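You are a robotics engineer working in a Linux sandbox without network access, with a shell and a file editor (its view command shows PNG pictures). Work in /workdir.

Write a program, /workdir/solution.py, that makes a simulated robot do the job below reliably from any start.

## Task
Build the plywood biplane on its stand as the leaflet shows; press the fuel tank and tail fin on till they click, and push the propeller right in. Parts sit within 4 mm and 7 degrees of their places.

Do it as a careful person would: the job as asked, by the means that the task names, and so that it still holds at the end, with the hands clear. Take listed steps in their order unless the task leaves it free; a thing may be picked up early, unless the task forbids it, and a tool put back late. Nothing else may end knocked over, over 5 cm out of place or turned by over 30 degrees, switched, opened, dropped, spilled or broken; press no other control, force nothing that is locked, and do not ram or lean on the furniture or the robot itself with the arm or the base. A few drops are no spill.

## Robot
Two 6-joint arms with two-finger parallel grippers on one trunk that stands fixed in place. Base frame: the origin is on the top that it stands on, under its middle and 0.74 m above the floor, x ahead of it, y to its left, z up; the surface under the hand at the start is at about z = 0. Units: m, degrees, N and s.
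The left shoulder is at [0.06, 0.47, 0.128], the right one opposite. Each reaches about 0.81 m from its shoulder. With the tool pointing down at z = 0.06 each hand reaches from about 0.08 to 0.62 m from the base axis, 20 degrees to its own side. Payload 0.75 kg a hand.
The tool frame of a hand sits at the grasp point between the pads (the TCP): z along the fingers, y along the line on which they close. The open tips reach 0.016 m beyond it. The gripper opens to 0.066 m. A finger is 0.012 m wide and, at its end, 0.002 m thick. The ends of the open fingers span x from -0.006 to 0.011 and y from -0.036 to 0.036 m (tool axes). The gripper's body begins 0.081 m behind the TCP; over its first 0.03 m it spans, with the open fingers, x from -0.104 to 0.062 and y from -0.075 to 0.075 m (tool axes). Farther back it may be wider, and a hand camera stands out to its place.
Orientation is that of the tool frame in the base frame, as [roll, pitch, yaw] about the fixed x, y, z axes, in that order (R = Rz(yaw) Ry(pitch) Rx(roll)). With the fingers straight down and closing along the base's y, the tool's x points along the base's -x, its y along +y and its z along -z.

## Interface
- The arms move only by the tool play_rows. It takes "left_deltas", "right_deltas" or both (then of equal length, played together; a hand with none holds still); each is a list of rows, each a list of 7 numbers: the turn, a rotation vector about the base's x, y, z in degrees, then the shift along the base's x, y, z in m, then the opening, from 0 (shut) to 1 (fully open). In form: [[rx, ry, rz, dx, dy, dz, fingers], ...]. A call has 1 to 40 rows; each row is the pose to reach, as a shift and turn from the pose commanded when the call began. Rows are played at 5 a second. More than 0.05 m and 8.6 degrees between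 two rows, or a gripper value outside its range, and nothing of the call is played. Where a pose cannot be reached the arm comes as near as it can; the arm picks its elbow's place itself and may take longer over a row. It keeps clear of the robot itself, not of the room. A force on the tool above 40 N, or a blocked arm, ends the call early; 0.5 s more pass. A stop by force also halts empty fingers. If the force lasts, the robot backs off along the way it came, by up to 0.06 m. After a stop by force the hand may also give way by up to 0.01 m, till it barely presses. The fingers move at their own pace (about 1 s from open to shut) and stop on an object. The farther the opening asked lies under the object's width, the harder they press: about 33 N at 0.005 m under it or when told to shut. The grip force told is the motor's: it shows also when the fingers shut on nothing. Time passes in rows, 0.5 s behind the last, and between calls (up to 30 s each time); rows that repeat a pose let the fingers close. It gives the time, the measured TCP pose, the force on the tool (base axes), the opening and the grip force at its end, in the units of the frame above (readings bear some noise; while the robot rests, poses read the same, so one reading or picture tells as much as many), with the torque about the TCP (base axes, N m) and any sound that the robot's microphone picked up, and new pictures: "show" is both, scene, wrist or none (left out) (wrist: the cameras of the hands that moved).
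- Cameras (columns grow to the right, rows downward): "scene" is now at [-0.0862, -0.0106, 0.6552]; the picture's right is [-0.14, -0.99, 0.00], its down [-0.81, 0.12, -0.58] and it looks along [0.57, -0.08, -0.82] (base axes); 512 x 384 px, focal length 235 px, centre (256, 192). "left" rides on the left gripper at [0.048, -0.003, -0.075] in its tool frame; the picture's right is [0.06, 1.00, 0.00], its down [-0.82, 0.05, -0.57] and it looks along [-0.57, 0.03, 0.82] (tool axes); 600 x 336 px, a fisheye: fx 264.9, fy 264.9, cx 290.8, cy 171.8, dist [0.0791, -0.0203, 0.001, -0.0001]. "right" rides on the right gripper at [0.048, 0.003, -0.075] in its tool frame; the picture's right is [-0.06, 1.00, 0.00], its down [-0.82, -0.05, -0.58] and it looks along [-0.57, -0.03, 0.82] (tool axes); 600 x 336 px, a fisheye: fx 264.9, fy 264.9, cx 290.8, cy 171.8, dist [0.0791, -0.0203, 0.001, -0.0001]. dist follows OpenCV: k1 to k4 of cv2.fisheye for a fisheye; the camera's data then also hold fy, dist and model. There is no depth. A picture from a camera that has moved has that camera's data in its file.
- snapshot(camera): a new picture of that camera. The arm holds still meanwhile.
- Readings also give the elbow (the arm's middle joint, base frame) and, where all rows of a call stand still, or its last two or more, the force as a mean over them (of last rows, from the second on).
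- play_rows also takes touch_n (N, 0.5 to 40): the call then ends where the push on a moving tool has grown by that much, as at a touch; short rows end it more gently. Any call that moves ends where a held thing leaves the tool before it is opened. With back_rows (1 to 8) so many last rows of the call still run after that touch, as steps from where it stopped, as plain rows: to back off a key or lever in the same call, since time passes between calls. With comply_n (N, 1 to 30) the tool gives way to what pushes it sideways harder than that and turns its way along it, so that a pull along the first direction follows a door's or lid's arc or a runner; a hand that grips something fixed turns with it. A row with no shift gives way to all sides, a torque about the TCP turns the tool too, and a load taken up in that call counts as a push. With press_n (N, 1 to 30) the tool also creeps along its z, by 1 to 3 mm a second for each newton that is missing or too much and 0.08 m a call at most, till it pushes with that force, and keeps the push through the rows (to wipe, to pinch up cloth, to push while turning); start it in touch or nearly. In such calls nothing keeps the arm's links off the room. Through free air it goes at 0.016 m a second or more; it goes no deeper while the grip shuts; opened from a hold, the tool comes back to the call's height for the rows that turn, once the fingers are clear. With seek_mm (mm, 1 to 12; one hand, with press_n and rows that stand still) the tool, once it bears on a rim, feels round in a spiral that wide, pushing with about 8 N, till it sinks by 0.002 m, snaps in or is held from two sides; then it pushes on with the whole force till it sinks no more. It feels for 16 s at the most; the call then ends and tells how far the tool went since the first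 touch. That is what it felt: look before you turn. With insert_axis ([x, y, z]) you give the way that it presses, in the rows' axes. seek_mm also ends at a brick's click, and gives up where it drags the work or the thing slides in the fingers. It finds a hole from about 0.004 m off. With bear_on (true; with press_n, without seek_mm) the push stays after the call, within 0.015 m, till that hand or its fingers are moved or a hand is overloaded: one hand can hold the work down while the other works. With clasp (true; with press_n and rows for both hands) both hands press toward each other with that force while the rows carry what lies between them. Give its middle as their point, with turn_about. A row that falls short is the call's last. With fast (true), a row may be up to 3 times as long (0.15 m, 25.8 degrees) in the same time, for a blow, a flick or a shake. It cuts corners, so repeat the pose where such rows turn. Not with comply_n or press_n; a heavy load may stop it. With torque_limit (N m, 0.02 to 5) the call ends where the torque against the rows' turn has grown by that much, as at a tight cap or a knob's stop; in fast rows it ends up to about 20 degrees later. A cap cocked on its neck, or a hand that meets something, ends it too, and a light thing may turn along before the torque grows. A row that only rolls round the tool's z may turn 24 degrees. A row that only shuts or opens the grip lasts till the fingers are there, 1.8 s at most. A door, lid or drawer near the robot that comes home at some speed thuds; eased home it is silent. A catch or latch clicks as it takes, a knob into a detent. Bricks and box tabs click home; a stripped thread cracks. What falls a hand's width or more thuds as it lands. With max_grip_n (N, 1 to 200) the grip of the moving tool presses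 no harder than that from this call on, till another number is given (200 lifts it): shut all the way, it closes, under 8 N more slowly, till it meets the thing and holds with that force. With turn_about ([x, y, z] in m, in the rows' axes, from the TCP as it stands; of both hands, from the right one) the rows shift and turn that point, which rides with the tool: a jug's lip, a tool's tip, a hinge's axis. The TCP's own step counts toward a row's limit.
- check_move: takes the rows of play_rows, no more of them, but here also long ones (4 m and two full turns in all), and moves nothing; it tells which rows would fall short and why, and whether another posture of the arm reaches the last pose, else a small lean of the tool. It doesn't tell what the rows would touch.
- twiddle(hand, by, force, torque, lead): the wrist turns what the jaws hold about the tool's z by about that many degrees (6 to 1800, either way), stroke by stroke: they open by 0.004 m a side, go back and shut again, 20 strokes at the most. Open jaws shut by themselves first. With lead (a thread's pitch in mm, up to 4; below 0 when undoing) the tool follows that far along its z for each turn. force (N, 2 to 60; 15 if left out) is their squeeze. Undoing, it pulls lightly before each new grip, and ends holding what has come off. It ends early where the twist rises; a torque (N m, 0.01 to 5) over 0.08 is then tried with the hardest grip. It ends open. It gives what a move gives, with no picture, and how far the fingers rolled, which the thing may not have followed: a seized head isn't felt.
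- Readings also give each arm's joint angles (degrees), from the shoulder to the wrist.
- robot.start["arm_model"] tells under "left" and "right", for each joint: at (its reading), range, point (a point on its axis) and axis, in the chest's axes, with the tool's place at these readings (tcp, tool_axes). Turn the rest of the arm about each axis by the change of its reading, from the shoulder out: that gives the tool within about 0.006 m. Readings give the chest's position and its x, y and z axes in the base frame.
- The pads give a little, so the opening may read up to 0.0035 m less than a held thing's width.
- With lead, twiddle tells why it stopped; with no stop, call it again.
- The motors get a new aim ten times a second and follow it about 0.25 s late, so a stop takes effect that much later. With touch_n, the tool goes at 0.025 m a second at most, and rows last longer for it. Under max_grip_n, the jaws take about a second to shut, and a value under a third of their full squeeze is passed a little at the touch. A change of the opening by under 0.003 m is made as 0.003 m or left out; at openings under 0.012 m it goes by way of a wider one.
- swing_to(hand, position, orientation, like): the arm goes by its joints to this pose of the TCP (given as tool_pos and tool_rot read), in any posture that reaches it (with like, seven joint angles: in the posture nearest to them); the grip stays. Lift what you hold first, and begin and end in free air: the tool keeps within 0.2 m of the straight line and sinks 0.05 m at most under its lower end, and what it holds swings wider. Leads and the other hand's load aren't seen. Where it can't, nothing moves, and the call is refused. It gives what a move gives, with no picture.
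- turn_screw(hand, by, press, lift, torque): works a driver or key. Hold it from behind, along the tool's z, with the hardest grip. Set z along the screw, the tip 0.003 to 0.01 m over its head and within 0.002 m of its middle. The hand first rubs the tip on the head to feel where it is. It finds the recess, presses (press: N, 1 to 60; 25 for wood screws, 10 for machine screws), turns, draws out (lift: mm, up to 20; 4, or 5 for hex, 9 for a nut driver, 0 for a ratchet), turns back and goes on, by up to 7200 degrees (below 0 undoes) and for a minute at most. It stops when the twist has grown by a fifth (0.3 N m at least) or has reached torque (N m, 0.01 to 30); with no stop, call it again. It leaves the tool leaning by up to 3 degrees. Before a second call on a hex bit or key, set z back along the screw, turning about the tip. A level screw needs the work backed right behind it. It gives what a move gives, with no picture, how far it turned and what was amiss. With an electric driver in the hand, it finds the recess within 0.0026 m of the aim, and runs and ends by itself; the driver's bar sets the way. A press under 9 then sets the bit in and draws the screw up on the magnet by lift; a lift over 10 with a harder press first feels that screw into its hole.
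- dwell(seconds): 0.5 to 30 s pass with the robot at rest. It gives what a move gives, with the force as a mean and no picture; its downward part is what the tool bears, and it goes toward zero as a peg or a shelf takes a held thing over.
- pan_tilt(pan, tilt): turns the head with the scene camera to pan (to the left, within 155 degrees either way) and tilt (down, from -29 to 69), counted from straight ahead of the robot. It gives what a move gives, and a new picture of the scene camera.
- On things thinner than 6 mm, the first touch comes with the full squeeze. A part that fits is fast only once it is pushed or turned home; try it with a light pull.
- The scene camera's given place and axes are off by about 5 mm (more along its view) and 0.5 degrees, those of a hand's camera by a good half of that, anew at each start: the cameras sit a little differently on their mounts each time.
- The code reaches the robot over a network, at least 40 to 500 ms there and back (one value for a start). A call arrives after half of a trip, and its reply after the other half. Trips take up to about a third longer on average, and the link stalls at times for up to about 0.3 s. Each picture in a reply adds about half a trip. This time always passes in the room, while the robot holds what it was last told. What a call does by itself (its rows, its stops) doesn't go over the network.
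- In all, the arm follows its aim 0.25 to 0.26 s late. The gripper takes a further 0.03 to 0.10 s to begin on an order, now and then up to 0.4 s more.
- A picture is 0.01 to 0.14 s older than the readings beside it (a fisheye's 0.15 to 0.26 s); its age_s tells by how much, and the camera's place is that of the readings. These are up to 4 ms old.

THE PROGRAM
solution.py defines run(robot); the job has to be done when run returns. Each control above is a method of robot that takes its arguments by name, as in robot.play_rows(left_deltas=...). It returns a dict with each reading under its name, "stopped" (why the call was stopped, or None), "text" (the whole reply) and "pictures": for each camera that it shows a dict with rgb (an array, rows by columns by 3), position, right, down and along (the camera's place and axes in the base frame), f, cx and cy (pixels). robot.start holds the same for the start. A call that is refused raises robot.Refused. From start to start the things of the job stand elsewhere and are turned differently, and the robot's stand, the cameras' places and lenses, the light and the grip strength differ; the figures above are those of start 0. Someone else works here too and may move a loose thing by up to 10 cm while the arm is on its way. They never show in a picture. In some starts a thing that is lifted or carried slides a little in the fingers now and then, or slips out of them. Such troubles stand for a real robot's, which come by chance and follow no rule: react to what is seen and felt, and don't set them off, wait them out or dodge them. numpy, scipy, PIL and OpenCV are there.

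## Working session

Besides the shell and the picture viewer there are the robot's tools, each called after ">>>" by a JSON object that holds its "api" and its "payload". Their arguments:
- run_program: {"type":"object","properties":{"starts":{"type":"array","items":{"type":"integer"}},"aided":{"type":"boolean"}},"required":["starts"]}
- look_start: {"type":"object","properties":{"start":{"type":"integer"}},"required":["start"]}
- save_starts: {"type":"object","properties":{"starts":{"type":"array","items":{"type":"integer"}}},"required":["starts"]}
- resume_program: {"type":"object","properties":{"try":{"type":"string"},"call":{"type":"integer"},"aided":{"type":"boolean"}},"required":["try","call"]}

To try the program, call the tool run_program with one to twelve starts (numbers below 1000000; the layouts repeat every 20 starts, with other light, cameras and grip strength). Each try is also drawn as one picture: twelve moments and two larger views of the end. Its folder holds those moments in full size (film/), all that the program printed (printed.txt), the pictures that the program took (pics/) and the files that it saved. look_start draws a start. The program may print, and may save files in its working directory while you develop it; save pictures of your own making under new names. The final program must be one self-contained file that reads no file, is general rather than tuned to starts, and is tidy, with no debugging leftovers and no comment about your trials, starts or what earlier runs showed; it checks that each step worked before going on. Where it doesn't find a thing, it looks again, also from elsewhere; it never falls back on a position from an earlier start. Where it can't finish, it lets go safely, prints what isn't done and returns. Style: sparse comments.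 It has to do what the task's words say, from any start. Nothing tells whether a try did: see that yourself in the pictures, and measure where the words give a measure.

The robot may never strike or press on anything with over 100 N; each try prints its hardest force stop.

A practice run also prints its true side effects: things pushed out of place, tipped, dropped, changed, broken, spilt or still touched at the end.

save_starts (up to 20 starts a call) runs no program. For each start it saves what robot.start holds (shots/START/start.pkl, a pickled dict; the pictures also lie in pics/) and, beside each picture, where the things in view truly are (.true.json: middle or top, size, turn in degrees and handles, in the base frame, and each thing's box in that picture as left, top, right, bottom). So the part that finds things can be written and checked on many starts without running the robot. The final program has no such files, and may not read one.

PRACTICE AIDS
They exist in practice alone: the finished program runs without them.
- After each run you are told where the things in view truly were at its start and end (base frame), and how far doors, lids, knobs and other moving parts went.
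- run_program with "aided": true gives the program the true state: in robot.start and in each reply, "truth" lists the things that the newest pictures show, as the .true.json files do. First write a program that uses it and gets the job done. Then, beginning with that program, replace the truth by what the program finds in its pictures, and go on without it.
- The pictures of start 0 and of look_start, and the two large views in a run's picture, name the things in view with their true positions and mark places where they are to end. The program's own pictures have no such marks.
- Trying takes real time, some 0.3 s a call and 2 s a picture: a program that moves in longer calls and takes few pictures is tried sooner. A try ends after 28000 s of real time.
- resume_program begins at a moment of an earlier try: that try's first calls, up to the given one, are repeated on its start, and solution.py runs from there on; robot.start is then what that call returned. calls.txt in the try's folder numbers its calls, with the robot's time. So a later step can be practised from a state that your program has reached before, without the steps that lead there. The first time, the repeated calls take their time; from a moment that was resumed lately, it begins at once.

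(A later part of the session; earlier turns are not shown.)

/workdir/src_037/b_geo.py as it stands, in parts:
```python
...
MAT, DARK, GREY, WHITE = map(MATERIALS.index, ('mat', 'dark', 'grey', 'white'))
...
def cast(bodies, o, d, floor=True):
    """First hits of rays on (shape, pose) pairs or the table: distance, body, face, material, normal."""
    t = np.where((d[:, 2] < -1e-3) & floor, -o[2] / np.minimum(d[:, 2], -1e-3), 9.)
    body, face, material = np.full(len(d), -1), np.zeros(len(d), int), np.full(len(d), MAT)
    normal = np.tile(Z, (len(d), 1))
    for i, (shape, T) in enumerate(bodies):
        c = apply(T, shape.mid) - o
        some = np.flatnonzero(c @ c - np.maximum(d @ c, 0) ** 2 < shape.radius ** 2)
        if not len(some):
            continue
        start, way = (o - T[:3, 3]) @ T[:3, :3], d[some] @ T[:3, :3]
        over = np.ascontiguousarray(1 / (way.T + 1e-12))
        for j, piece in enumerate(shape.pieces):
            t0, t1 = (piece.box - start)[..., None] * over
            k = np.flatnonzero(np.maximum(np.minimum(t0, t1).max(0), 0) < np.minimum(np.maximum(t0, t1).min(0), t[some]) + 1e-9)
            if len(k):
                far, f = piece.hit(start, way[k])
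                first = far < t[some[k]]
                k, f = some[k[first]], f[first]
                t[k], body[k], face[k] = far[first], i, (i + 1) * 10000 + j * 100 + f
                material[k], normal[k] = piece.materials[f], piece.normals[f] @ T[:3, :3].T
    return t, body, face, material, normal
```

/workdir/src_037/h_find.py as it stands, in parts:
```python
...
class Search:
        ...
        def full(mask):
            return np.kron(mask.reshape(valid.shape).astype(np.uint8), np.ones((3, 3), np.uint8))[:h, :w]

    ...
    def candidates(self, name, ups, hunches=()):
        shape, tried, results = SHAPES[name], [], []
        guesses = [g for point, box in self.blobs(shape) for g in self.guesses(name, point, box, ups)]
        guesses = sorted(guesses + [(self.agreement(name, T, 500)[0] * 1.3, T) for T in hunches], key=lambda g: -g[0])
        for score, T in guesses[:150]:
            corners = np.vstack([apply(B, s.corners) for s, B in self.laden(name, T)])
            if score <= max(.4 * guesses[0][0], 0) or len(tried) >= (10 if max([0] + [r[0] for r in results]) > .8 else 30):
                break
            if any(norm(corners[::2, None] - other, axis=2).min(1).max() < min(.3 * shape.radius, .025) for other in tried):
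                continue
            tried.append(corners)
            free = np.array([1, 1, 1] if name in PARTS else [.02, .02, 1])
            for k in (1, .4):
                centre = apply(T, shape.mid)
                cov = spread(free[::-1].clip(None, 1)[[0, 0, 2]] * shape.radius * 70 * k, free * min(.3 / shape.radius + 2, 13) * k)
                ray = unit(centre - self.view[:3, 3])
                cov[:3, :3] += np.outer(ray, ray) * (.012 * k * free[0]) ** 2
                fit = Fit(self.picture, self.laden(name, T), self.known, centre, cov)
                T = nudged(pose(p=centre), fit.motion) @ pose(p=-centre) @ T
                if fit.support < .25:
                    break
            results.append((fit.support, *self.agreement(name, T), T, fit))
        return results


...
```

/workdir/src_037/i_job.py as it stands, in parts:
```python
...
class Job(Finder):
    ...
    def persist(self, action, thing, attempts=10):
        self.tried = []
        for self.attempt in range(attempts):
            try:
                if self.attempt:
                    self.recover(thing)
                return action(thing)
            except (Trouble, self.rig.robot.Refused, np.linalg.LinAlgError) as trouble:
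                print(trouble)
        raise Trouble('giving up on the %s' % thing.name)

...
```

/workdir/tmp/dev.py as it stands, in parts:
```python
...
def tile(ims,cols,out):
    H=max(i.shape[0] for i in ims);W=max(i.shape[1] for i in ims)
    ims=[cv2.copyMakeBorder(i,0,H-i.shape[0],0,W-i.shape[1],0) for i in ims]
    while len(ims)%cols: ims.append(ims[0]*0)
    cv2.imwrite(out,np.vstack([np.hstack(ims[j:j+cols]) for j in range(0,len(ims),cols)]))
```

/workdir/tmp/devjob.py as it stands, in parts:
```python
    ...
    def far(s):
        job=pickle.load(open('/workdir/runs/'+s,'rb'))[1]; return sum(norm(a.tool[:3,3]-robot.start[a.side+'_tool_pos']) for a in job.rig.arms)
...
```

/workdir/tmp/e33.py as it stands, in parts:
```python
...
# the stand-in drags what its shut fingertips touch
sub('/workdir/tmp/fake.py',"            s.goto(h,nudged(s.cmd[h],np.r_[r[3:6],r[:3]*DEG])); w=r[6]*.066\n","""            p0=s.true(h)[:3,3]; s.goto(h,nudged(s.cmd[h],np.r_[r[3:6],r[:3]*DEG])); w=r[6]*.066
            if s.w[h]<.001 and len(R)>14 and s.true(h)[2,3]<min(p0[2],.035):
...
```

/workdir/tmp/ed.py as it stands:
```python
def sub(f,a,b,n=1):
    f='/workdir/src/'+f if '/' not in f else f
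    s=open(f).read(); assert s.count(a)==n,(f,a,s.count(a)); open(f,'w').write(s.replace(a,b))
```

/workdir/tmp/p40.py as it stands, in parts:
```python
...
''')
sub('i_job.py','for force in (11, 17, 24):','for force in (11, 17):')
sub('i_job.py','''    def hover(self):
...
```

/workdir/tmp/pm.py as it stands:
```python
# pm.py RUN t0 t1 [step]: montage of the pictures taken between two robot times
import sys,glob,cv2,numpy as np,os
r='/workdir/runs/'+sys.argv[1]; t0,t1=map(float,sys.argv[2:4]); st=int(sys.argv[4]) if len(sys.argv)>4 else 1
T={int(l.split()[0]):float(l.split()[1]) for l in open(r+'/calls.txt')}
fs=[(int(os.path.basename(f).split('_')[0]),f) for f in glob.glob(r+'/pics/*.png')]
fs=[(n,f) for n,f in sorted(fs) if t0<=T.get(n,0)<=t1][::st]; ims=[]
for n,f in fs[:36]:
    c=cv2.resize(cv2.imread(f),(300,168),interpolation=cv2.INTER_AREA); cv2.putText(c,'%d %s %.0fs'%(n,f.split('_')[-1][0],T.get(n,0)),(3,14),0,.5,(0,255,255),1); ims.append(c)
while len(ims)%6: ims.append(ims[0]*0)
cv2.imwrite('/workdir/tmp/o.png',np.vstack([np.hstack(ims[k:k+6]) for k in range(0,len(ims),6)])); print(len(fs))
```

```bash
cd /workdir; cat src/d_world.py
```

```text
from c_parts import *
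# ---------------------------------------------------------------- pictures

def tones(rgb):
    v = np.log(rgb + 8.)
    return np.stack([v[..., 0] - v[..., 1], v[..., 2] - v[..., 1], v.mean(-1)], -1)


LEVELS = tones(np.stack(np.meshgrid(*[((np.arange(40) + .5) / 2.5) ** 2] * 3, indexing='ij'), -1).reshape(-1, 3)).astype(np.float32)


def colour_table(mat):
    """How unlike each colour is to each material, in a light that gives the mat this colour.

    A second table also allows for warm shade and strong glare.
    """
    def unlike(shades):
        cost = np.inf
        for t in tones(np.minimum(shades, 255)).astype(np.float32):
            chroma = .045 + .085 * np.hypot(t[0], t[1]) + 2 * np.exp(-t[2])
            bleached = 7 * max(1 - abs(t[0] / tones(mat)[0]) / .7, 0) * (not strict)
            cost = np.minimum(cost, (LEVELS - t) ** 2 @ np.float32([chroma ** -2, chroma ** -2, .16 ** -2]) + bleached)
        return cost / 2

    strict, odd = [], []
    for colour, darkest, brightest in COLOURS.values():
        shades = np.outer(np.geomspace(darkest, brightest, 9), np.array(colour) * mat / COLOURS['mat'][0])
        sheen = np.maximum(shades.max(1, keepdims=True) - 230, 0) * .45 + shades.mean(1, keepdims=True) * .1
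        odd.append(unlike(np.vstack([shades[:-1] * [.7, .6, .42], shades[-2] + np.outer((60, 95, 130), (.9, 1, 1.2))])) + 1.5)
        strict.append(unlike(np.vstack([shades, shades + sheen])))
    return np.transpose(strict), np.minimum(strict, odd).T


class Picture:
    def __init__(self, data, camera):
        self.camera, self.lens = camera, data.get('dist')
        self.f, self.c = data['f'], np.array([data['cx'], data['cy']]) - .5
        self.image = cv2.GaussianBlur(np.asarray(data['rgb'], np.float32), (0, 0), .7)
        self.size = np.array(self.image.shape[1::-1])
        some = self.image[::3, ::3].reshape(-1, 3)
        tone, centre = tones(some), tones(camera.mat)
        for width in (.15, .09, .07):
            mat = (norm(tone[:, :2] - centre[:2], axis=1) < width) & (tone[:, 0] < -.08) & (tone[:, 2] > 4)
            centre = np.median(tone[mat], 0) if mat.any() else centre
        # A small patch of mat may lie in shadow, and says little about the light.
        trust, mat = min(4 * mat.mean(), 1), np.percentile(some[mat], 60, axis=0) if mat.sum() > 800 else camera.mat
        camera.level = camera.level or mat[1]
        mat = mat * (camera.level / mat[1]) ** (1 - trust)
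        if camera.table is None or abs(np.log(mat / camera.mat)).max() > .12:
            camera.mat, camera.table = mat, colour_table(mat)
        self.table, self.lenient = camera.table

    def bend(self, a):
        return a * np.polyval([*self.lens[::-1], 1], a * a)

    def project(self, p):
        if self.lens is None:
            return p[..., :2] / np.maximum(p[..., 2:], 1e-3) * self.f + self.c
        r = np.hypot(p[..., 0], p[..., 1]) + 1e-12
        return p[..., :2] * (self.f * self.bend(np.minimum(np.arctan2(r, p[..., 2]), 1.7)) / r)[..., None] + self.c

    def rays(self, uv):
        v = (uv - self.c) / self.f
        r, angles = norm(v, axis=-1) + 1e-12, np.linspace(0, 1.7, 400)
        a = np.arctan(r) if self.lens is None else np.interp(r, self.bend(angles), angles)
        return np.concatenate([v * (np.sin(a) / r)[..., None], np.cos(a)[..., None]], -1)

    def within(self, uv, rim=4):
        inside = ((uv > rim) & (uv < self.size - 1 - rim)).all(-1)
        return inside if self.lens is None else inside & (norm(uv - self.c, axis=-1) < 285)

    def sample(self, uv):
        flat = uv.reshape(len(uv), -1, 2).astype(np.float32)
        return cv2.remap(self.image, flat[..., 0], flat[..., 1], cv2.INTER_LINEAR, borderMode=cv2.BORDER_REPLICATE).reshape(*uv.shape[:-1], 3)

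    @staticmethod
    def index(rgb):
        return (np.sqrt(rgb) * 2.5).astype(int) @ [1600, 40, 1]


class Outline:
    """Points on the edges of a thing that the camera should see, and the edges that the picture has near them."""

    def __init__(self, picture, view, own, others, centre, spacing=4.):
        bodies, eye, rows = own + others, view[:3, 3], []
        for i, (s, T) in enumerate(own):
            v = (eye - T[:3, 3]) @ T[:3, :3] - s.p
            first, second = (v * s.n1).sum(1) > 0, (v * s.n2).sum(1) > 0
            k = np.flatnonzero((first != second) | (first & s.crease))
            M = inv(view) @ T
            p = apply(M, s.p[k])
            uv, depth = picture.project(p), norm(p, axis=1)
            t = (picture.project(p + 1e-4 * s.t[k] @ M[:3, :3].T) - uv) * 1e4
            scale = norm(t, axis=1) + 1e-9
            run = np.floor(np.cumsum(scale * s.gap[k]) / spacing)
            m = picture.within(uv) & (p[:, 2] > .005) & (np.diff(run, prepend=0) > 0) & (scale * depth > .25 * picture.f)
            rows.append((p[m], uv[m], (t / scale[:, None])[m], depth[m], s.line[k[m]] + 1000 * i))
        p, uv, t, depth, line = (np.concatenate(c) for c in zip(*rows))
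        n = t[:, ::-1] * [1, -1]
        probes = picture.rays(uv[:, None] + n[:, None] * np.array([-2.6, -.15, .15, 2.6])[:, None]).reshape(-1, 3)
        far, body, face, material, normal = (a.reshape(len(p), 4, *a.shape[1:]) for a in cast(bodies, eye, probes @ view[:3, :3].T))
        mine = (body >= 0) & (body < len(own))

        def alike(a, b):
            return (material[:, a] == material[:, b]) & ((normal[:, a] * normal[:, b]).sum(1) > .75)

        m = (far[:, 1:3].min(1) > depth - .8 * MM) & mine[:, 1:3].any(1) & ~alike(1, 2) & ~alike(0, 3)
        m &= ~((material == DARK) & ~mine & (far < depth[:, None])).any(1)
        self.picture, self.count = picture, m.sum()
        self.uv, self.n, self.t, self.depth, self.line = uv[m], n[m], t[m], depth[m], line[m]
        self.material, self.up, self.mine = material[m][:, ::3], normal[m][:, ::3, 2], mine[m][:, ::3]
        self.clean = (alike(0, 1) & alike(2, 3))[m]
        self.plain = (self.material[:, 0] != self.material[:, 1]) | (abs(self.up[:, 0] - self.up[:, 1]) > .5)
        slope = np.stack([((picture.project(p[m] + 1e-5 * a) - self.uv) * self.n).sum(1) * 1e5 for a in view[:3, :3]], 1)
        self.slope = np.c_[slope, np.cross(apply(view, p[m]) - centre, slope)]

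    def search(self, reach):
        s = np.arange(-reach - 2.5, reach + 2.6, .5)
        uv = self.uv[:, None, None] + self.n[:, None, None] * s[:, None, None] + self.t[:, None, None] * np.array([-1.2, 0, 1.2])[:, None]
        rgb = self.picture.sample(uv).mean(2)
        step = rgb[:, 6:-2] - rgb[:, 2:-6]
        size = norm(step, axis=2)
        contrast = size / np.sqrt(rgb[:, 4:-4].mean(2) + 20)
        index, floor = Picture.index(rgb), np.where(self.mine, .1, .4)
        worth = contrast ** 2 / (contrast ** 2 + 1.)
        for side, cut in enumerate((slice(0, -8), slice(8, None))):
            unlike = self.picture.lenient[index[:, cut], self.material[:, side, None]]
            worth = worth * (floor[:, side, None] + (1 - floor[:, side, None]) / (1 + (unlike / 4) ** 2))
        light = np.log(np.array([np.mean(c[0]) for c in COLOURS.values()])[self.material] * (.55 + .45 * np.maximum(self.up, 0))) @ [-1, 1]
        worth = np.where(step.sum(2) * light[:, None] < -.4 * abs(step.sum(2)), worth * .3, worth)
        a, b, c = size[:, :-2], size[:, 1:-1], size[:, 2:]
        worth = np.where((b >= a) & (b > c), worth[:, 1:-1], 0)
        place = s[5:-5] + .25 * np.clip((a - c) / np.minimum(a - 2 * b + c, -1e-6), -1, 1)
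        best = np.argsort(-worth, axis=1)[:, :2 + int(reach / 6)]
        self.worth, self.place = np.take_along_axis(worth, best, 1), np.take_along_axis(place, best, 1)
        crowd = np.bincount(self.line)[self.line]
        self.weight = np.where(self.clean, 1, .2) / (.3 ** 2 + crowd * (.15 ** 2 + (.07 * MM * self.picture.f / self.depth) ** 2))
        self.vote = np.where(self.clean, 1, .4) * np.where(self.plain, 1, .3)

    def pull(self, motions, radius):
        """For each trial motion and point: how well it finds an edge, and where."""
        w = self.worth * np.exp(-.5 * ((self.place - (motions @ self.slope.T)[..., None]) / radius) ** 2)
        return w.sum(-1), (w * self.place).sum(-1) / (w.sum(-1) + 1e-9)

    def equations(self, motions, radius):
        found, place = self.pull(motions, radius)
        w = found / (found + .15) * (self.weight if radius < 1.5 else self.vote * min(1, 60 / self.count) / radius ** 2)
        weighted = w[:, None] * self.slope.T
        return weighted @ self.slope, (weighted @ place[..., None])[..., 0]

    def support(self, motions, radius=1.):
        found = self.pull(motions, radius)[0]
        return np.minimum(found / .5, 1) @ self.vote / self.vote.sum()


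class Fit:
    """The pose near the expected one at which a thing's edges lie best on the picture's."""

    def __init__(self, picture, own, others, centre, cov):
        view, stiff = picture.camera.pose(), np.linalg.inv(cov)
        noise = np.random.default_rng(0).normal(size=(150, 6)) @ np.linalg.cholesky(cov).T
        self.motion, self.support, self.score, self.count, self.information = np.zeros(6), 0, 0, 0, np.zeros((6, 6))
        for narrowing in (1, .3, .08, .02):
            M = nudged(pose(p=centre), self.motion) @ pose(p=-centre)
            edges = Outline(picture, view, [(s, M @ T) for s, T in own], others, centre + self.motion[:3])
            if edges.count < 12:
                self.support = self.score = self.count = 0
                return
            sigma = narrowing * np.sqrt(((edges.slope @ cov) * edges.slope).sum(1).mean())
            edges.search(np.clip(round(3 * sigma), 3, 45))
            trials = np.vstack([np.zeros(6), noise[:int(min(150, 6 * sigma ** 2))] * narrowing * 1.2])
            for radius in [*np.geomspace(max(sigma / 2.5, 1.6), 1.6, 2 + int(min(sigma / 2, 4))), 1.1, .9]:
                H, b = edges.equations(trials, radius)
                trials = np.linalg.solve(H + stiff, (b - stiff @ self.motion)[..., None])[..., 0]
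                total = trials + self.motion
                score = edges.support(trials, radius) - .15 / min(edges.count, 60) * ((total @ stiff) * total).sum(1)
                keep = np.argsort(-score)[:max(4, len(trials) // 2)]
                trials, H, score = trials[keep], H[keep], score[keep]
            self.motion, self.information, self.count = self.motion + trials[0], H[0], edges.count
            self.support, self.score = edges.support(trials[:1])[0], score[0]
            if abs(edges.slope @ trials[0]).max() < 2.5:
                return


# ---------------------------------------------------------------- what is known of the room

class Thing:
    """Something with an uncertain pose on its parent."""

    def __init__(self, world, name, T, cov, parent=None):
        self.world, self.name, self.T, self.parent = world, name, T, parent
        self.shape, self.at = SHAPES.get(name), world.add(self, cov)
        self.fit, self.seen, self.found = None, False, True

    def pose(self):
        return self.T if self.parent is None else self.parent.pose() @ self.T

    def centre(self):
        return apply(self.pose(), self.shape.mid)

    def bodies(self):
        return [(self.shape, self.pose())] if self.shape and self.known() else []

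    def known(self):
        return self.found and (self.parent is None or self.parent.known())

    def on(self, other):
        return self.parent is not None and (self.parent is other or self.parent.on(other))

    def marks(self, camera):
        """The bodies whose edges this camera is to follow."""
        return self.bodies() if self.name != 'leaflet' else []

    def frame(self):
        return about(self.pose()[:3, 3]) @ np.kron(np.eye(2), np.eye(3) if self.parent is None else self.parent.pose()[:3, :3])

    def jacobian(self):
        J = np.zeros((6, len(self.world.cov))) if self.parent is None else self.parent.jacobian()
        J[:, self.at] += self.frame()
        return J

    def correct(self, x):
        self.T = nudged(self.T, x)

    def loosen(self, cov, frame=None):
        """Adds uncertainty that is given in the axes of a frame and about its origin."""
        frame = self.pose() if frame is None else frame
        A = np.linalg.solve(self.frame(), about(frame[:3, 3]) @ np.kron(np.eye(2), frame[:3, :3]))
        self.world.cov[self.at, self.at] += A @ cov @ A.T

    def doubt(self):
        """How it may have moved unnoticed: a covariance and its frame."""
        if self.parent is None:
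            loose = self.shape.radius < .1 or self.name.endswith('wing')
            return spread(np.array([3, 3, 1 if loose else .01]), np.array([2, 2, 4] if loose else [.02, .02, 1.5])), pose(p=self.pose()[:3, 3])
        if self.parent.shape is None:
            return spread(np.array([1.5, .5, 1.5]), np.array([1.5, 4, 1.5])), self.parent.pose() @ pose(p=PAD)
        return spread(1.5, 2), self.pose()

    def reset(self, T, cov, parent=None):
        self.T, self.parent, P = T, parent, self.world.cov
        P[self.at], P[:, self.at] = 0, 0
        P[self.at, self.at] = cov

    def relax(self, T, cov, keep):
        """Forgets part of what is known of how it lies within its play round T."""
        self.T, P = nudged(T, keep * between(T, self.T)), self.world.cov
        P[self.at] *= keep
        P[:, self.at] *= keep
        P[self.at, self.at] += (1 - keep ** 2) * cov

    def attach(self, parent, relabel=np.eye(4)):
        T, J, F = self.pose() @ relabel, self.jacobian(), np.eye(len(self.world.cov))
        self.T, self.parent = T if parent is None else inv(parent.pose()) @ T, parent
        F[self.at] = np.linalg.solve(self.frame(), J if parent is None else J - parent.jacobian())
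        self.world.cov = F @ self.world.cov @ F.T


class Camera(Thing):
    mat, table, level = np.array(COLOURS['mat'][0], float), None, None

    @staticmethod
    def stated(data):
        U, _, V = np.linalg.svd(np.array([data['right'], data['down'], data['along']], float).T)
        return pose(U @ V, data['position'])


class World:
    def __init__(self):
        self.things, self.cov, self.mat = [], np.zeros((0, 0)), np.array([[-.02, -.62], [.67, .56]])

    def add(self, thing, cov):
        n = len(self.cov)
        self.cov = np.pad(self.cov, (0, len(cov)))
        self.cov[n:, n:] = cov
        self.things.append(thing)
        return slice(n, n + len(cov))

    def bodies(self, *without):
        return [b for t in self.things if t not in without for b in t.bodies()]

    def correct(self, x):
        for thing in self.things:
            thing.correct(x[thing.at])

    def relation(self, thing, other, point):
        """How the errors move one thing against another, about a point."""
        return about(-point) @ (thing.jacobian() - other.jacobian())

    def constrain(self, G, error, cov):
        gain = self.cov @ G.T @ np.linalg.inv(G @ self.cov @ G.T + cov)
        self.correct(gain @ error)
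        self.cov = self.cov - gain @ G @ self.cov

    def observe(self, picture, focus=()):
        """Fits the things in view one by one, the surest first, and then all together."""
        camera, queue, seen = picture.camera, [], []
        for thing in self.things:
            thing.fit, thing.seen = None, False
            own = thing.marks(camera)
            if own:
                p = np.vstack([apply(inv(camera.pose()) @ T, s.skin[::3]) for s, T in own])
                uv = picture.project(p)
                uv = uv[picture.within(uv, -15) & (p[:, 2] > 0)]
                extent = np.ptp(uv, axis=0).mean() if len(uv) > 4 else 0
                if extent > (8 if thing in focus else 28):
                    queue.append((thing is not camera.parent, thing in focus and thing.shape.radius < .08, -extent, len(queue), thing))
        before, moved = self.cov.copy(), np.zeros(len(self.cov))

        def parts(thing):
            own = thing.marks(camera)
            centre = np.mean([apply(T, s.mid) for s, T in own], 0)
            return own, self.bodies(thing), centre, self.relation(thing, camera, centre)

        for *_, thing in sorted(queue):
            own, others, centre, G = parts(thing)
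            S = G @ self.cov @ G.T + spread(.03, .02)
            fit = Fit(picture, own, others, centre, S)
            for scale, enough in ((1, .93), (9, .65)) if thing in focus else ():
                if fit.support > enough:
                    break
                calm, (cov, frame) = self.cov.copy(), thing.doubt()
                thing.loosen(cov * scale, frame)
                wider = G @ self.cov @ G.T + spread(.03, .02)
                second = Fit(picture, own, others, centre, wider)
                if second.score > max(fit.score + .05, .5) and second.count > .6 * fit.count:
                    fit, S, before = second, wider, before + self.cov - calm
                else:
                    self.cov = calm
            thing.fit, thing.seen = fit, fit.support > (.45 if thing in focus else .55)
            if thing.seen:
                gain = self.cov @ G.T @ np.linalg.inv(S)
                self.correct(gain @ fit.motion)
                moved += gain @ fit.motion
                self.cov = self.cov - gain @ (S - np.linalg.inv(np.linalg.inv(S) + fit.information / 3)) @ gain.T
                seen.append(thing)
        rows = []
        for thing in seen:
            own, others, centre, G = parts(thing)
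            edges = Outline(picture, camera.pose(), own, others, centre, 3.)
            if edges.count > 10:
                edges.search(3)
                rows.append((edges, G))
        x, gain = np.zeros(len(before)), np.eye(len(before))
        for radius in (1.2, 1., .8, .8):
            H, b = np.zeros_like(before), np.zeros_like(x)
            for edges, G in rows:
                Hk, bk = edges.equations((G @ x)[None], radius)
                H, b = H + G.T @ Hk[0] @ G, b + G.T @ bk[0]
            gain = np.linalg.inv(np.eye(len(x)) + before @ H)
            x = gain @ (before @ b - moved)
        self.correct(x)
        self.cov = (gain @ before + before @ gain.T) / 2
```

```bash
cd /workdir; grep -n 'cast(' src/*.py tmp/devjob.py tmp/fake.py tmp/v.py tmp/pm.py lib/*.py 2>/dev/null | cut -c1-200; cat src/g_plan.py
```

```text
src/b_geo.py:140:def cast(bodies, o, d, floor=True):
src/d_world.py:101:        far, body, face, material, normal = (a.reshape(len(p), 4, *a.shape[1:]) for a in cast(bodies, eye, probes @ view[:3, :3].T))
src/g_plan.py:120:            self.start = shifted(self.start, max(4 * MM - cast(self.obstacles, above, -Z[None])[0][0], 0) * Z)
src/g_plan.py:145:            cost += 8 * (cast(self.obstacles, eye - 4 * MM * Z, rays / norm(rays, axis=1)[:, None])[0] < .05).mean()
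src/g_plan.py:160:        return (outside | (cast(hand(T, width)[:2], view[:3, 3], rays, False)[0] < far)).sum() / max(len(far), 1)
src/h_find.py:54:        far, body, _, material, _ = cast(self.known, eye, rays)
src/h_find.py:118:                _, body, _, material, _ = cast(self.laden(name, placed(ahead)), eye, narrow, floor=False)
src/h_find.py:132:        _, body, _, material, _ = cast(own + self.known, self.view[:3, 3], self.picture.rays(grid) @ self.view[:3, :3].T)
src/h_find.py:269:            cost += 4 * (cast(others, eye, (points - eye) / far[:, None])[0] < far - 3 * MM).mean()
tmp/fake.py:26:        _,_,_,m,n=cast(B,V[:3,3],s.rays[c]@V[:3,:3].T)
lib/edge.py:22:    far, owner, face, mat, normal = (a.reshape(len(uv), 4, *a.shape[1:]) for a in cast(things, o, pic.rays(probes).reshape(-1, 3) @ cam[:3, :3].T))
lib/geo.py:94:def cast(things, o, d):
from f_rig import *
# ---------------------------------------------------------------- grips

class Part:
    """Where a part goes on the stand, on what, and how; and where it can be gripped.

    Its mouth is the middle of the joint's leading face, of the given size; it slides on by its depth.
    A site is (axis along which the fingers close, width, middle, cost of fitting the part with that grip).
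    Its spot is (point, axes along which the fingertips may be open, opening) for pressing it down.
    """

    def __init__(self, place, on, depth, mouth, size, male, spot, sites, alike=(pose(),), axes=np.eye(3)):
        self.place, self.depth, self.size = pose(p=np.array(place) * MM), depth * MM, np.array(size) * MM
        self.mouth, self.on, self.male, self.sites, self.alike = pose(axes, np.array(mouth) * MM), on, male, sites, alike
        self.out, self.spot = axes[:, 2], spot


def wing_sites(chord):
    return ([(Y, chord, (x, 0, z), abs(x) / 20 + abs(z - 3) / 4) for x in (0, -25, 25, -55, 55) for z in (.7, 3, 5.3)]
            + [(Z, 6, (15, y * (chord / 2 - 7), 3), 12) for y in (-1, 1)])


def likes(height=None, ends=True):
    """The turns that leave a part looking the same: end for end, and upside down."""
    return [A @ B for A in (pose(), pose(rz(np.pi)))[:1 + ends] for B in [pose()] + ([pose(ry(np.pi), height * MM * Z)] if height else [])]


PARTS = {
    'undercarriage': Part((0, -26, 8), 'stand', 12, (0, 0, 0), (24, 6), True, ((0, 0, 71), (X, Y), 0),
                          [(X, 6, (0, 0, 60), 0), (Y, 20, (0, 0, 60), .5), (X, 30, (0, 0, 49), .3), (Y, 36, (0, 0, 49), .3),
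                           (Y, 6, (0, 0, 20), 1), (Y, 6, (23, 0, 30), 2), (Y, 6, (-23, 0, 30), 2)], likes()),
    'lower wing': Part((0, -26, 60), 'undercarriage', 19, (0, 0, 0), (6, 19), False, ((0, 0, 6), (X,), 18), wing_sites(42), likes(6)),
    'fuselage': Part((0, 2.9, 66), 'undercarriage', 13, (0, -28.9, 0), (6, 19), False, ((0, 9, 25.7), (X, Y), 0),
                     [(X, 18.5, (0, y, z), abs(y + 25) / 25) for y, z in ((-62, 22), (-29, 24), (-10, 22), (10, 17), (35, 20))]
                     + [(X, 6, (0, -28.9, 46), .7), (Y, 20, (0, -28.9, 60), 6), (Z, 34.7, (0, -60, 17.3), 12)]),
    'strut': Part((78, -26, 60), 'lower wing', 6, (0, 0, 0), (6, 25), True, ((0, 0, 64), (Y,), 0),
                  [(X, 6, (0, 0, 54), .5), (Y, 36, (0, 0, 52), .3), (X, 6, (0, 0, 32), 0), (Y, 36, (0, 0, 12), .3), (X, 6, (0, 0, 10), 3)], likes(64)),
    'upper wing': Part((0, -26, 118), 'fuselage', 18, (0, 0, 0), (6, 19), False, ((0, 0, 6), (X,), 22), wing_sites(48), likes(6)),
    'tank': Part((0, -26, 124), 'fuselage', 12, (0, 0, 0), (6, 19), False, ((0, 0, 12.8), (Y,), 26),
                 [(X, 20, (0, y, z), abs(y) / 9) for y in (0, -9, 9) for z in (4.3, 8.5)] + [(Y, 36, (0, 0, z), .3) for z in (4.3, 8.5)]
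                 + [(Z, 12.8, (0, y, 6.4), 9) for y in (-12, 12)], likes(12.8)),
    'tailplane': Part((0, 71, 91.7), 'fuselage', 18, (0, 0, 0), (6, 15), False, ((0, 0, 6), (X,), 16),
                      [(Y, 34, (0, 0, z), 0) for z in (.7, 5.3)] + [(Z, 6, (x, 9, 3), 3) for x in (-28, 28)], likes(6, False)),
    'fin': Part((0, 72.2, 97.7), 'fuselage', 12, (0, -1.2, 0), (6, 15), False, ((0, 5.5, 41.8), (Y,), 0),
                [(X, 6, (0, 2, 21.5), 0), (Y, 28, (0, -1.2, 8.5), .3), (X, 16, (0, -1.2, 8.5), .3), (X, 6, (0, 7, 33), 1)]),
    'propeller': Part((0, -75, 76), 'fuselage', 22, (0, 17, 10), (5, 5), True, None,
                      [(Y, 6, (x, -8.5, 10), abs(x) / 12 - 1.5) for x in (-19, 19, -32, 32)] + [(Z, 16, (x, -8.5, 10), 1) for x in (-22, 22)]
                      + [(Z, 15, (0, -12.5, 10), 1)], likes(20, False), rx(np.pi / 2)),
}
SNAPPING = 'tank', 'fin'


class Grip:
    """A pose of the tool in a part's frame."""

    def __init__(self, T, width, cost, margin=16 * MM, askew=0):
        self.T, self.width, self.cost, self.askew = T, width, cost, askew
        self.opening = min(width + margin, WIDEST)


def backed(T, distance):
    return T @ pose(p=-distance * Z)


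def grounded(name, start, grip, height):
    """The tool's pose for a grip on a loose part; fingertips that come near its underside are set at this height over it."""
    T = start @ grip.T
    low = min(apply(B, s.corners)[:, 2].min() for s, B in hand(T, grip.opening)[:2]) - apply(start, SHAPES[name].corners)[:, 2].min()
    return shifted(T, (height - low) * Z * (abs(low) < 3.5 * MM))


@functools.cache
def grips(name, tight=False):
    """The grips on a part. Those for tight places open less, and may be askew."""
    found, body = [], [(SHAPES[name], pose())]
    for (axis, width, middle, cost), angle, sign in itertools.product(PARTS[name].sites, range(-165, 181, 15), (1, -1)):
        approach = turn(axis * angle * DEG) @ (X if axis[2] else -Z)
        frame = pose(np.c_[np.cross(sign * axis, approach), sign * axis, approach], np.array(middle) * MM)
        if gap(hand(frame @ pose(p=-PAD), (width + 5) * MM), body, 2 * MM) >= 1.5 * MM:
            for askew in (0, -8, 8) if tight else (0,):
                grip = Grip(frame @ pose(rx(askew * DEG)) @ pose(p=-PAD), width * MM, cost, (8 if tight else 16) * MM, abs(askew))
                if gap(hand(grip.T, grip.opening)[:2] + hand(backed(grip.T, 12 * MM), grip.opening)[:2], body, 2 * MM) >= 1.5 * MM:
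                    found.append(grip)
    return found


def awkwardness(q):
    a = q / DEG
    return (max(55 - a[2], 0) / 25) ** 2 + (max(a[2] - 140, 0) / 20) ** 2 + (a[3] / 130) ** 2 + (max(35 - a[4], a[4] - 105, 0) / 18) ** 2 + (a[5] / 160) ** 4


def strain(arm, poses):
    """How awkward these poses are, one after the other; infinite if the arm can't take them."""
    qs = np.array([ik(arm.side, T) for T in poses])
    if not reachable(qs) or np.ptp(qs, axis=0).max() > 60 * DEG:
        return np.inf
    return max(awkwardness(q) for q in qs)


def tilted(part, corner, amount):
    """The part's pose, in its own frame, with one corner of the joint leading."""
    angles = np.where(part.size < 10 * MM, 10, 6) * corner * amount * DEG * (.7 if part is PARTS['upper wing'] else 1)
    pivot = part.mouth @ pose(p=np.r_[corner * part.size / 2, 0])
    return pivot @ pose(turn([-angles[1], angles[0], 0])) @ inv(pivot)


CORNERS = np.array([(1, 1), (-1, -1), (1, -1), (-1, 1)])


class Planner:
    """Chooses arms and grips that take a part from where it is to its place."""

    def __init__(self, rig, thing, goal, obstacles=None):
        self.rig, self.thing, self.start, self.goal, self.part = rig, thing, thing.pose(), goal, PARTS[thing.name]
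        self.obstacles = obstacles or rig.world.bodies(thing, *rig.arms)
        self.slack = 2.5 * MM * (thing.parent in rig.arms and not obstacles)
        if thing.parent is None:
            # A loose part that seems sunk into what it lies on is taken to lie on top.
            above = min(apply(self.start, thing.shape.corners), key=lambda corner: corner[2]) + 4 * MM * Z
            self.start = shifted(self.start, max(4 * MM - cast(self.obstacles, above, -Z[None])[0][0], 0) * Z)

    def cramp(self, arm, poses, width, least):
        room = .008
        for T in poses:
            room = self.rig.room(arm, ik(arm.side, T), self.obstacles, room, width)
            if room < least - self.slack:
                return np.inf
        return (1 - room / .008) ** 2 * 2

    def picking(self, arm, grip):
        T = self.start @ grip.T
        cost = np.inf if T[2, 2] > .05 else strain(arm, [T, backed(T, .05), shifted(T, .04 * Z)]) * .6 + (1 + T[2, 2]) * 1.5
        if cost == np.inf:
            return cost
        if self.thing.parent in (None, *self.rig.arms):
            T = grounded(self.thing.name, self.start, grip, 2 * MM)
        return cost + self.cramp(arm, [T, backed(T, .02), backed(T, .05)], grip.opening, 1.2 * MM)

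    def blinded(self, arm, grip, poses):
        """The cost of something coming close to the camera, or between it and the part."""
        eyes = np.array([apply(T, arm.camera.T[:3, 3]) for T in poses])
        cost = 7 * (1 - min(shape.nearest(apply(inv(B), eyes), .04) for shape, B in self.obstacles) / .04)
        for eye, T in zip(eyes, poses) if cost else ():
            rays = apply(T @ inv(grip.T), self.thing.shape.skin[::7]) - eye
            cost += 8 * (cast(self.obstacles, eye - 4 * MM * Z, rays / norm(rays, axis=1)[:, None])[0] < .05).mean()
        return cost

    def surroundings(self):
        points = np.vstack([apply(B, shape.skin) for shape, B in self.obstacles])
        points = points[norm(points - apply(self.goal @ self.part.mouth, self.part.depth * Z), axis=1) < .035]
        return points[::len(points) // 40 + 1]

    def hidden(self, arm, T, width):
        """The share of what lies round the joint that is behind the fingers or outside the picture."""
        view = T @ arm.camera.T
        far = norm(self.surroundings - view[:3, 3], axis=1)
        rays = (self.surroundings - view[:3, 3]) / far[:, None]
        outside = (abs(rays @ view[:3, :2]) > [.82, .55]).any(1)
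        return (outside | (cast(hand(T, width)[:2], view[:3, 3], rays, False)[0] < far)).sum() / max(len(far), 1)

    def corners(self, arm, grip, goal):
        entry = goal @ pose(p=self.part.out * self.part.depth)
        found = []
        for corner in CORNERS:
            T = entry @ tilted(self.part, corner, 1) @ grip.T
            # Feeling upward for the hole in the nose would lift the model out of its joints.
            cost = strain(arm, [T, goal @ grip.T, shifted(T, goal[:3, :3] @ self.part.out * .02)]) + 3 * (self.part.mouth[2, :2] @ corner > .5)
            if cost < np.inf:
                found.append((cost + self.cramp(arm, [T], grip.width, 2 * MM) + self.blinded(arm, grip, [T, goal @ grip.T]), corner))
        return sorted((f for f in found if f[0] < np.inf), key=lambda f: f[0])

    def seating(self, arm, grip, alike):
        """The cost of fitting the part with this grip, turned as one of its likes."""
        T = self.goal @ alike @ grip.T
        if T[2, 2] > .05 or strain(arm, [T, backed(T, .04)]) == np.inf:
            return np.inf
        hovering = shifted(T, self.goal[:3, :3] @ self.part.out * (self.part.depth + 4 * MM))
        cost = grip.cost + (1 + T[2, 2]) * 3 + 2 * (alike[2, 2] < 0) + 10 * max(self.hidden(arm, hovering, grip.width) - .3, 0)
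        cost += self.cramp(arm, [T], grip.width + 5 * MM, .5 * MM)
        cost += cost < np.inf and self.cramp(arm, [backed(T, .015), backed(T, .04)], grip.width + 10 * MM, 2 * MM)
        corners = self.corners(arm, Grip(alike @ grip.T, grip.width, 0), self.goal) if cost < np.inf else []
        return cost + corners[0][0] + .2 * (4 - len(corners)) if corners else np.inf

    def best_seating(self, arm, grip):
        return min(((self.seating(arm, grip, alike), alike) for alike in self.part.alike), key=lambda s: s[0])

    @staticmethod
    def apart(first, second):
        """Whether two hands can hold the part together, and come and go."""
        a, b = first.T, second.T
        if a[:3, 2] @ b[:3, 2] > .5:
            return False
        holding = hand(a, first.width), hand(b, second.width)
        moving = [hand(g.T, g.width + .012) + hand(backed(g.T, .02), g.width + .012) for g in (first, second)]
        return all(gap(x, y, .006) >= .005 for x, y in ((moving[0], holding[1]), (moving[1], holding[0])))

    def meeting(self, giver, first, second):
        """A pose of the part at which one hand can pass it to the other."""
        taker, rng = self.rig.other(giver), self.rig.rng
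        across = unit(first.T[:3, 2] - second.T[:3, 2]) * (1 if giver.side == 'right' else -1)
        base = turn(unit(np.cross(across, Y)) * np.arccos(np.clip(across @ Y, -1, 1)))
        middle, options = (first.T[:3, 3] + second.T[:3, 3]) / 2, []
        for _ in range(500):
            R = turn(rng.normal(size=3) * .35) @ ry(rng.uniform(-np.pi, np.pi)) @ base
            spot = rng.uniform([.12, -.25, .07], [.42, .25, .26])
            H = pose(R, spot - R @ middle)
            cost = strain(giver, [H @ first.T, backed(H @ first.T, .04)])
            cost += cost < np.inf and strain(taker, [H @ second.T, backed(H @ second.T, .05)])
            if cost < np.inf:
                options.append((cost * .5 + spot[2] * 6 + 1.5 * np.exp(-(norm(spot[:2] - self.goal[:2, 3]) / .13) ** 2), H))
        for cost, H in sorted(options, key=lambda o: o[0])[:60]:
            qs = [ik(giver.side, H @ first.T), ik(taker.side, H @ second.T)]
            if all(self.rig.room(arm, ik(arm.side, T), self.obstacles, .021, WIDEST, load, q) > .02 for arm, T, load, q in (
                    (giver, H @ first.T, (self.thing.shape, inv(first.T)), None), (giver, backed(H @ first.T, .05), None, qs[1]),
                    (taker, H @ second.T, None, None), (taker, backed(H @ second.T, .05), None, qs[0]))):
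                return cost, H
        return np.inf, None

    def picks(self, tight, avoid=()):
        """The ways to pick the part up as (cost, arm, grip), the best first."""
        self.rig.boldness = 6 * MM * tight
        found = [(self.picking(arm, grip) + grip.askew / 8 + avoid.count((arm, grip)), arm, grip)
                 for arm in self.rig.arms for grip in grips(self.thing.name, tight)]
        return sorted((f for f in found if f[0] < np.inf), key=lambda f: f[0])

    def pinches(self):
        """Some rough grips from above, wherever the fingers can span the part, as (arm, grip)."""
        skin, centre, found = apply(self.start, self.thing.shape.skin), self.thing.centre(), []
        for point, yaw, lean in itertools.product([centre, *(.4 * centre + .6 * skin[::len(skin) // 15])], range(0, 360, 15), (-20, 0, 20)):
            R, local = rz(yaw * DEG) @ DOWN @ ry(lean * DEG), (skin - point) @ rz(yaw * DEG)
            span = local[abs(local[:, 0]) < 8 * MM, 1]
            if len(span) and np.ptp(span) < .057:
                middle = np.r_[(point + R[:, 1] * (span.min() + span.max()) / 2)[:2], skin[:, 2].min() + 7 * MM]
                T = pose(R, middle - R @ PAD)
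                found += [(norm(middle - centre) / .005 + np.ptp(span) / .02 + strain(arm, [T]), arm, Grip(inv(self.start) @ T, np.ptp(span), 0, 9 * MM))
                          for arm in self.rig.arms]
        return list(itertools.islice(((arm, grip) for _, arm, grip in sorted(found, key=lambda f: f[0]) if self.picking(arm, grip) < np.inf
                                      and gap(hand(grip.T, grip.opening), [(self.thing.shape, pose())], MM) >= MM), 8))

    def ends(self):
        found = [(self.best_seating(arm, grip)[0], arm, grip) for arm in self.rig.arms for grip in grips(self.thing.name)]
        return [f for f in found if f[0] < np.inf]

    def plan(self, starts):
        """The least cost from one of the starts on, and a list of (arm, grip, where that grip is taken)."""
        plans = [(cost + self.best_seating(arm, grip)[0], [(arm, grip, None)]) for cost, arm, grip in starts]
        best = min(plans, key=lambda p: p[0], default=(np.inf, None))
        if best[0] > 7 and starts:
            pairs = sorted(((a[0] + b[0] + 3, a, b) for a in starts for b in self.ends if a[1] is not b[1]), key=lambda p: p[0])
            tried = 0
            for cost, (_, giver, first), (_, taker, second) in pairs[:1500]:
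                if cost + 1.5 > best[0] or tried > 25:
                    break
                if self.apart(first, second):
                    tried += 1
                    extra, H = self.meeting(giver, first, second)
                    if cost + extra < best[0]:
                        best = cost + extra, [(giver, first, None), (taker, second, H)]
        return best if best[0] < np.inf else (np.inf, None)
```

```bash
cd /workdir/tmp; export OMP_NUM_THREADS=1; python3 - <<'E'
from ed import sub
sub('b_geo.py','distance, body, face, material, normal."""','distance, body, material, normal."""')
sub('b_geo.py',"    body, face, material = np.full(len(d), -1), np.zeros(len(d), int), np.full(len(d), MAT)\n    normal = np.tile(Z, (len(d), 1))\n","    body, material, normal = np.full(len(d), -1), np.full(len(d), MAT), np.tile(Z, (len(d), 1))\n")
sub('b_geo.py',"        for j, piece in enumerate(shape.pieces):\n            t0","        for piece in shape.pieces:\n            t0")
sub('b_geo.py',"t[k], body[k], face[k] = far[first], i, (i + 1) * 10000 + j * 100 + f","t[k], body[k] = far[first], i")
sub('b_geo.py',"return t, body, face, material, normal","return t, body, material, normal")
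sub('d_world.py',"far, body, face, material, normal = (a","far, body, material, normal = (a")
sub('h_find.py',"far, body, _, material, _ = cast","far, body, material, _ = cast")
sub('h_find.py',"_, body, _, material, _ = cast","_, body, material, _ = cast",2)
sub('/workdir/tmp/fake.py',"_,_,_,m,n=cast","_,_,m,n=cast")
sub('i_job.py',"except (Trouble, self.rig.robot.Refused, np.linalg.LinAlgError) as trouble:","except (Trouble, self.rig.robot.Refused, ValueError, cv2.error) as trouble:")
sub('h_find.py',"free[::-1].clip(None, 1)[[0, 0, 2]] * shape.radius","free[[2, 2, 0]] * shape.radius")
E
cd ..; python3 -c "import numpy as np; print(issubclass(np.linalg.LinAlgError, ValueError))"; grep -n 'persist\|LinAlg' tmp/devjob.py | head; python3 tmp/fake.py 7 2>&1 | tail -1; cp tmp/dev_solution.py solution.py
```

```text
True
97:        if not job.done and not ST['n0']: job.persist(lambda _:job.survey(),job.parts[0],3); ST['S0']=job.stand.pose(); save(job,0)
The biplane is built.
```

```bash
cd /workdir; export OMP_NUM_THREADS=1; cat solution.py; python3 tmp/fake.py 7 2>&1 | tail -1
```

```text
import sys; sys.path[:0]=['/workdir/tmp']
from devjob import *
def run(robot):
    main(begin(robot))
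done 10
```

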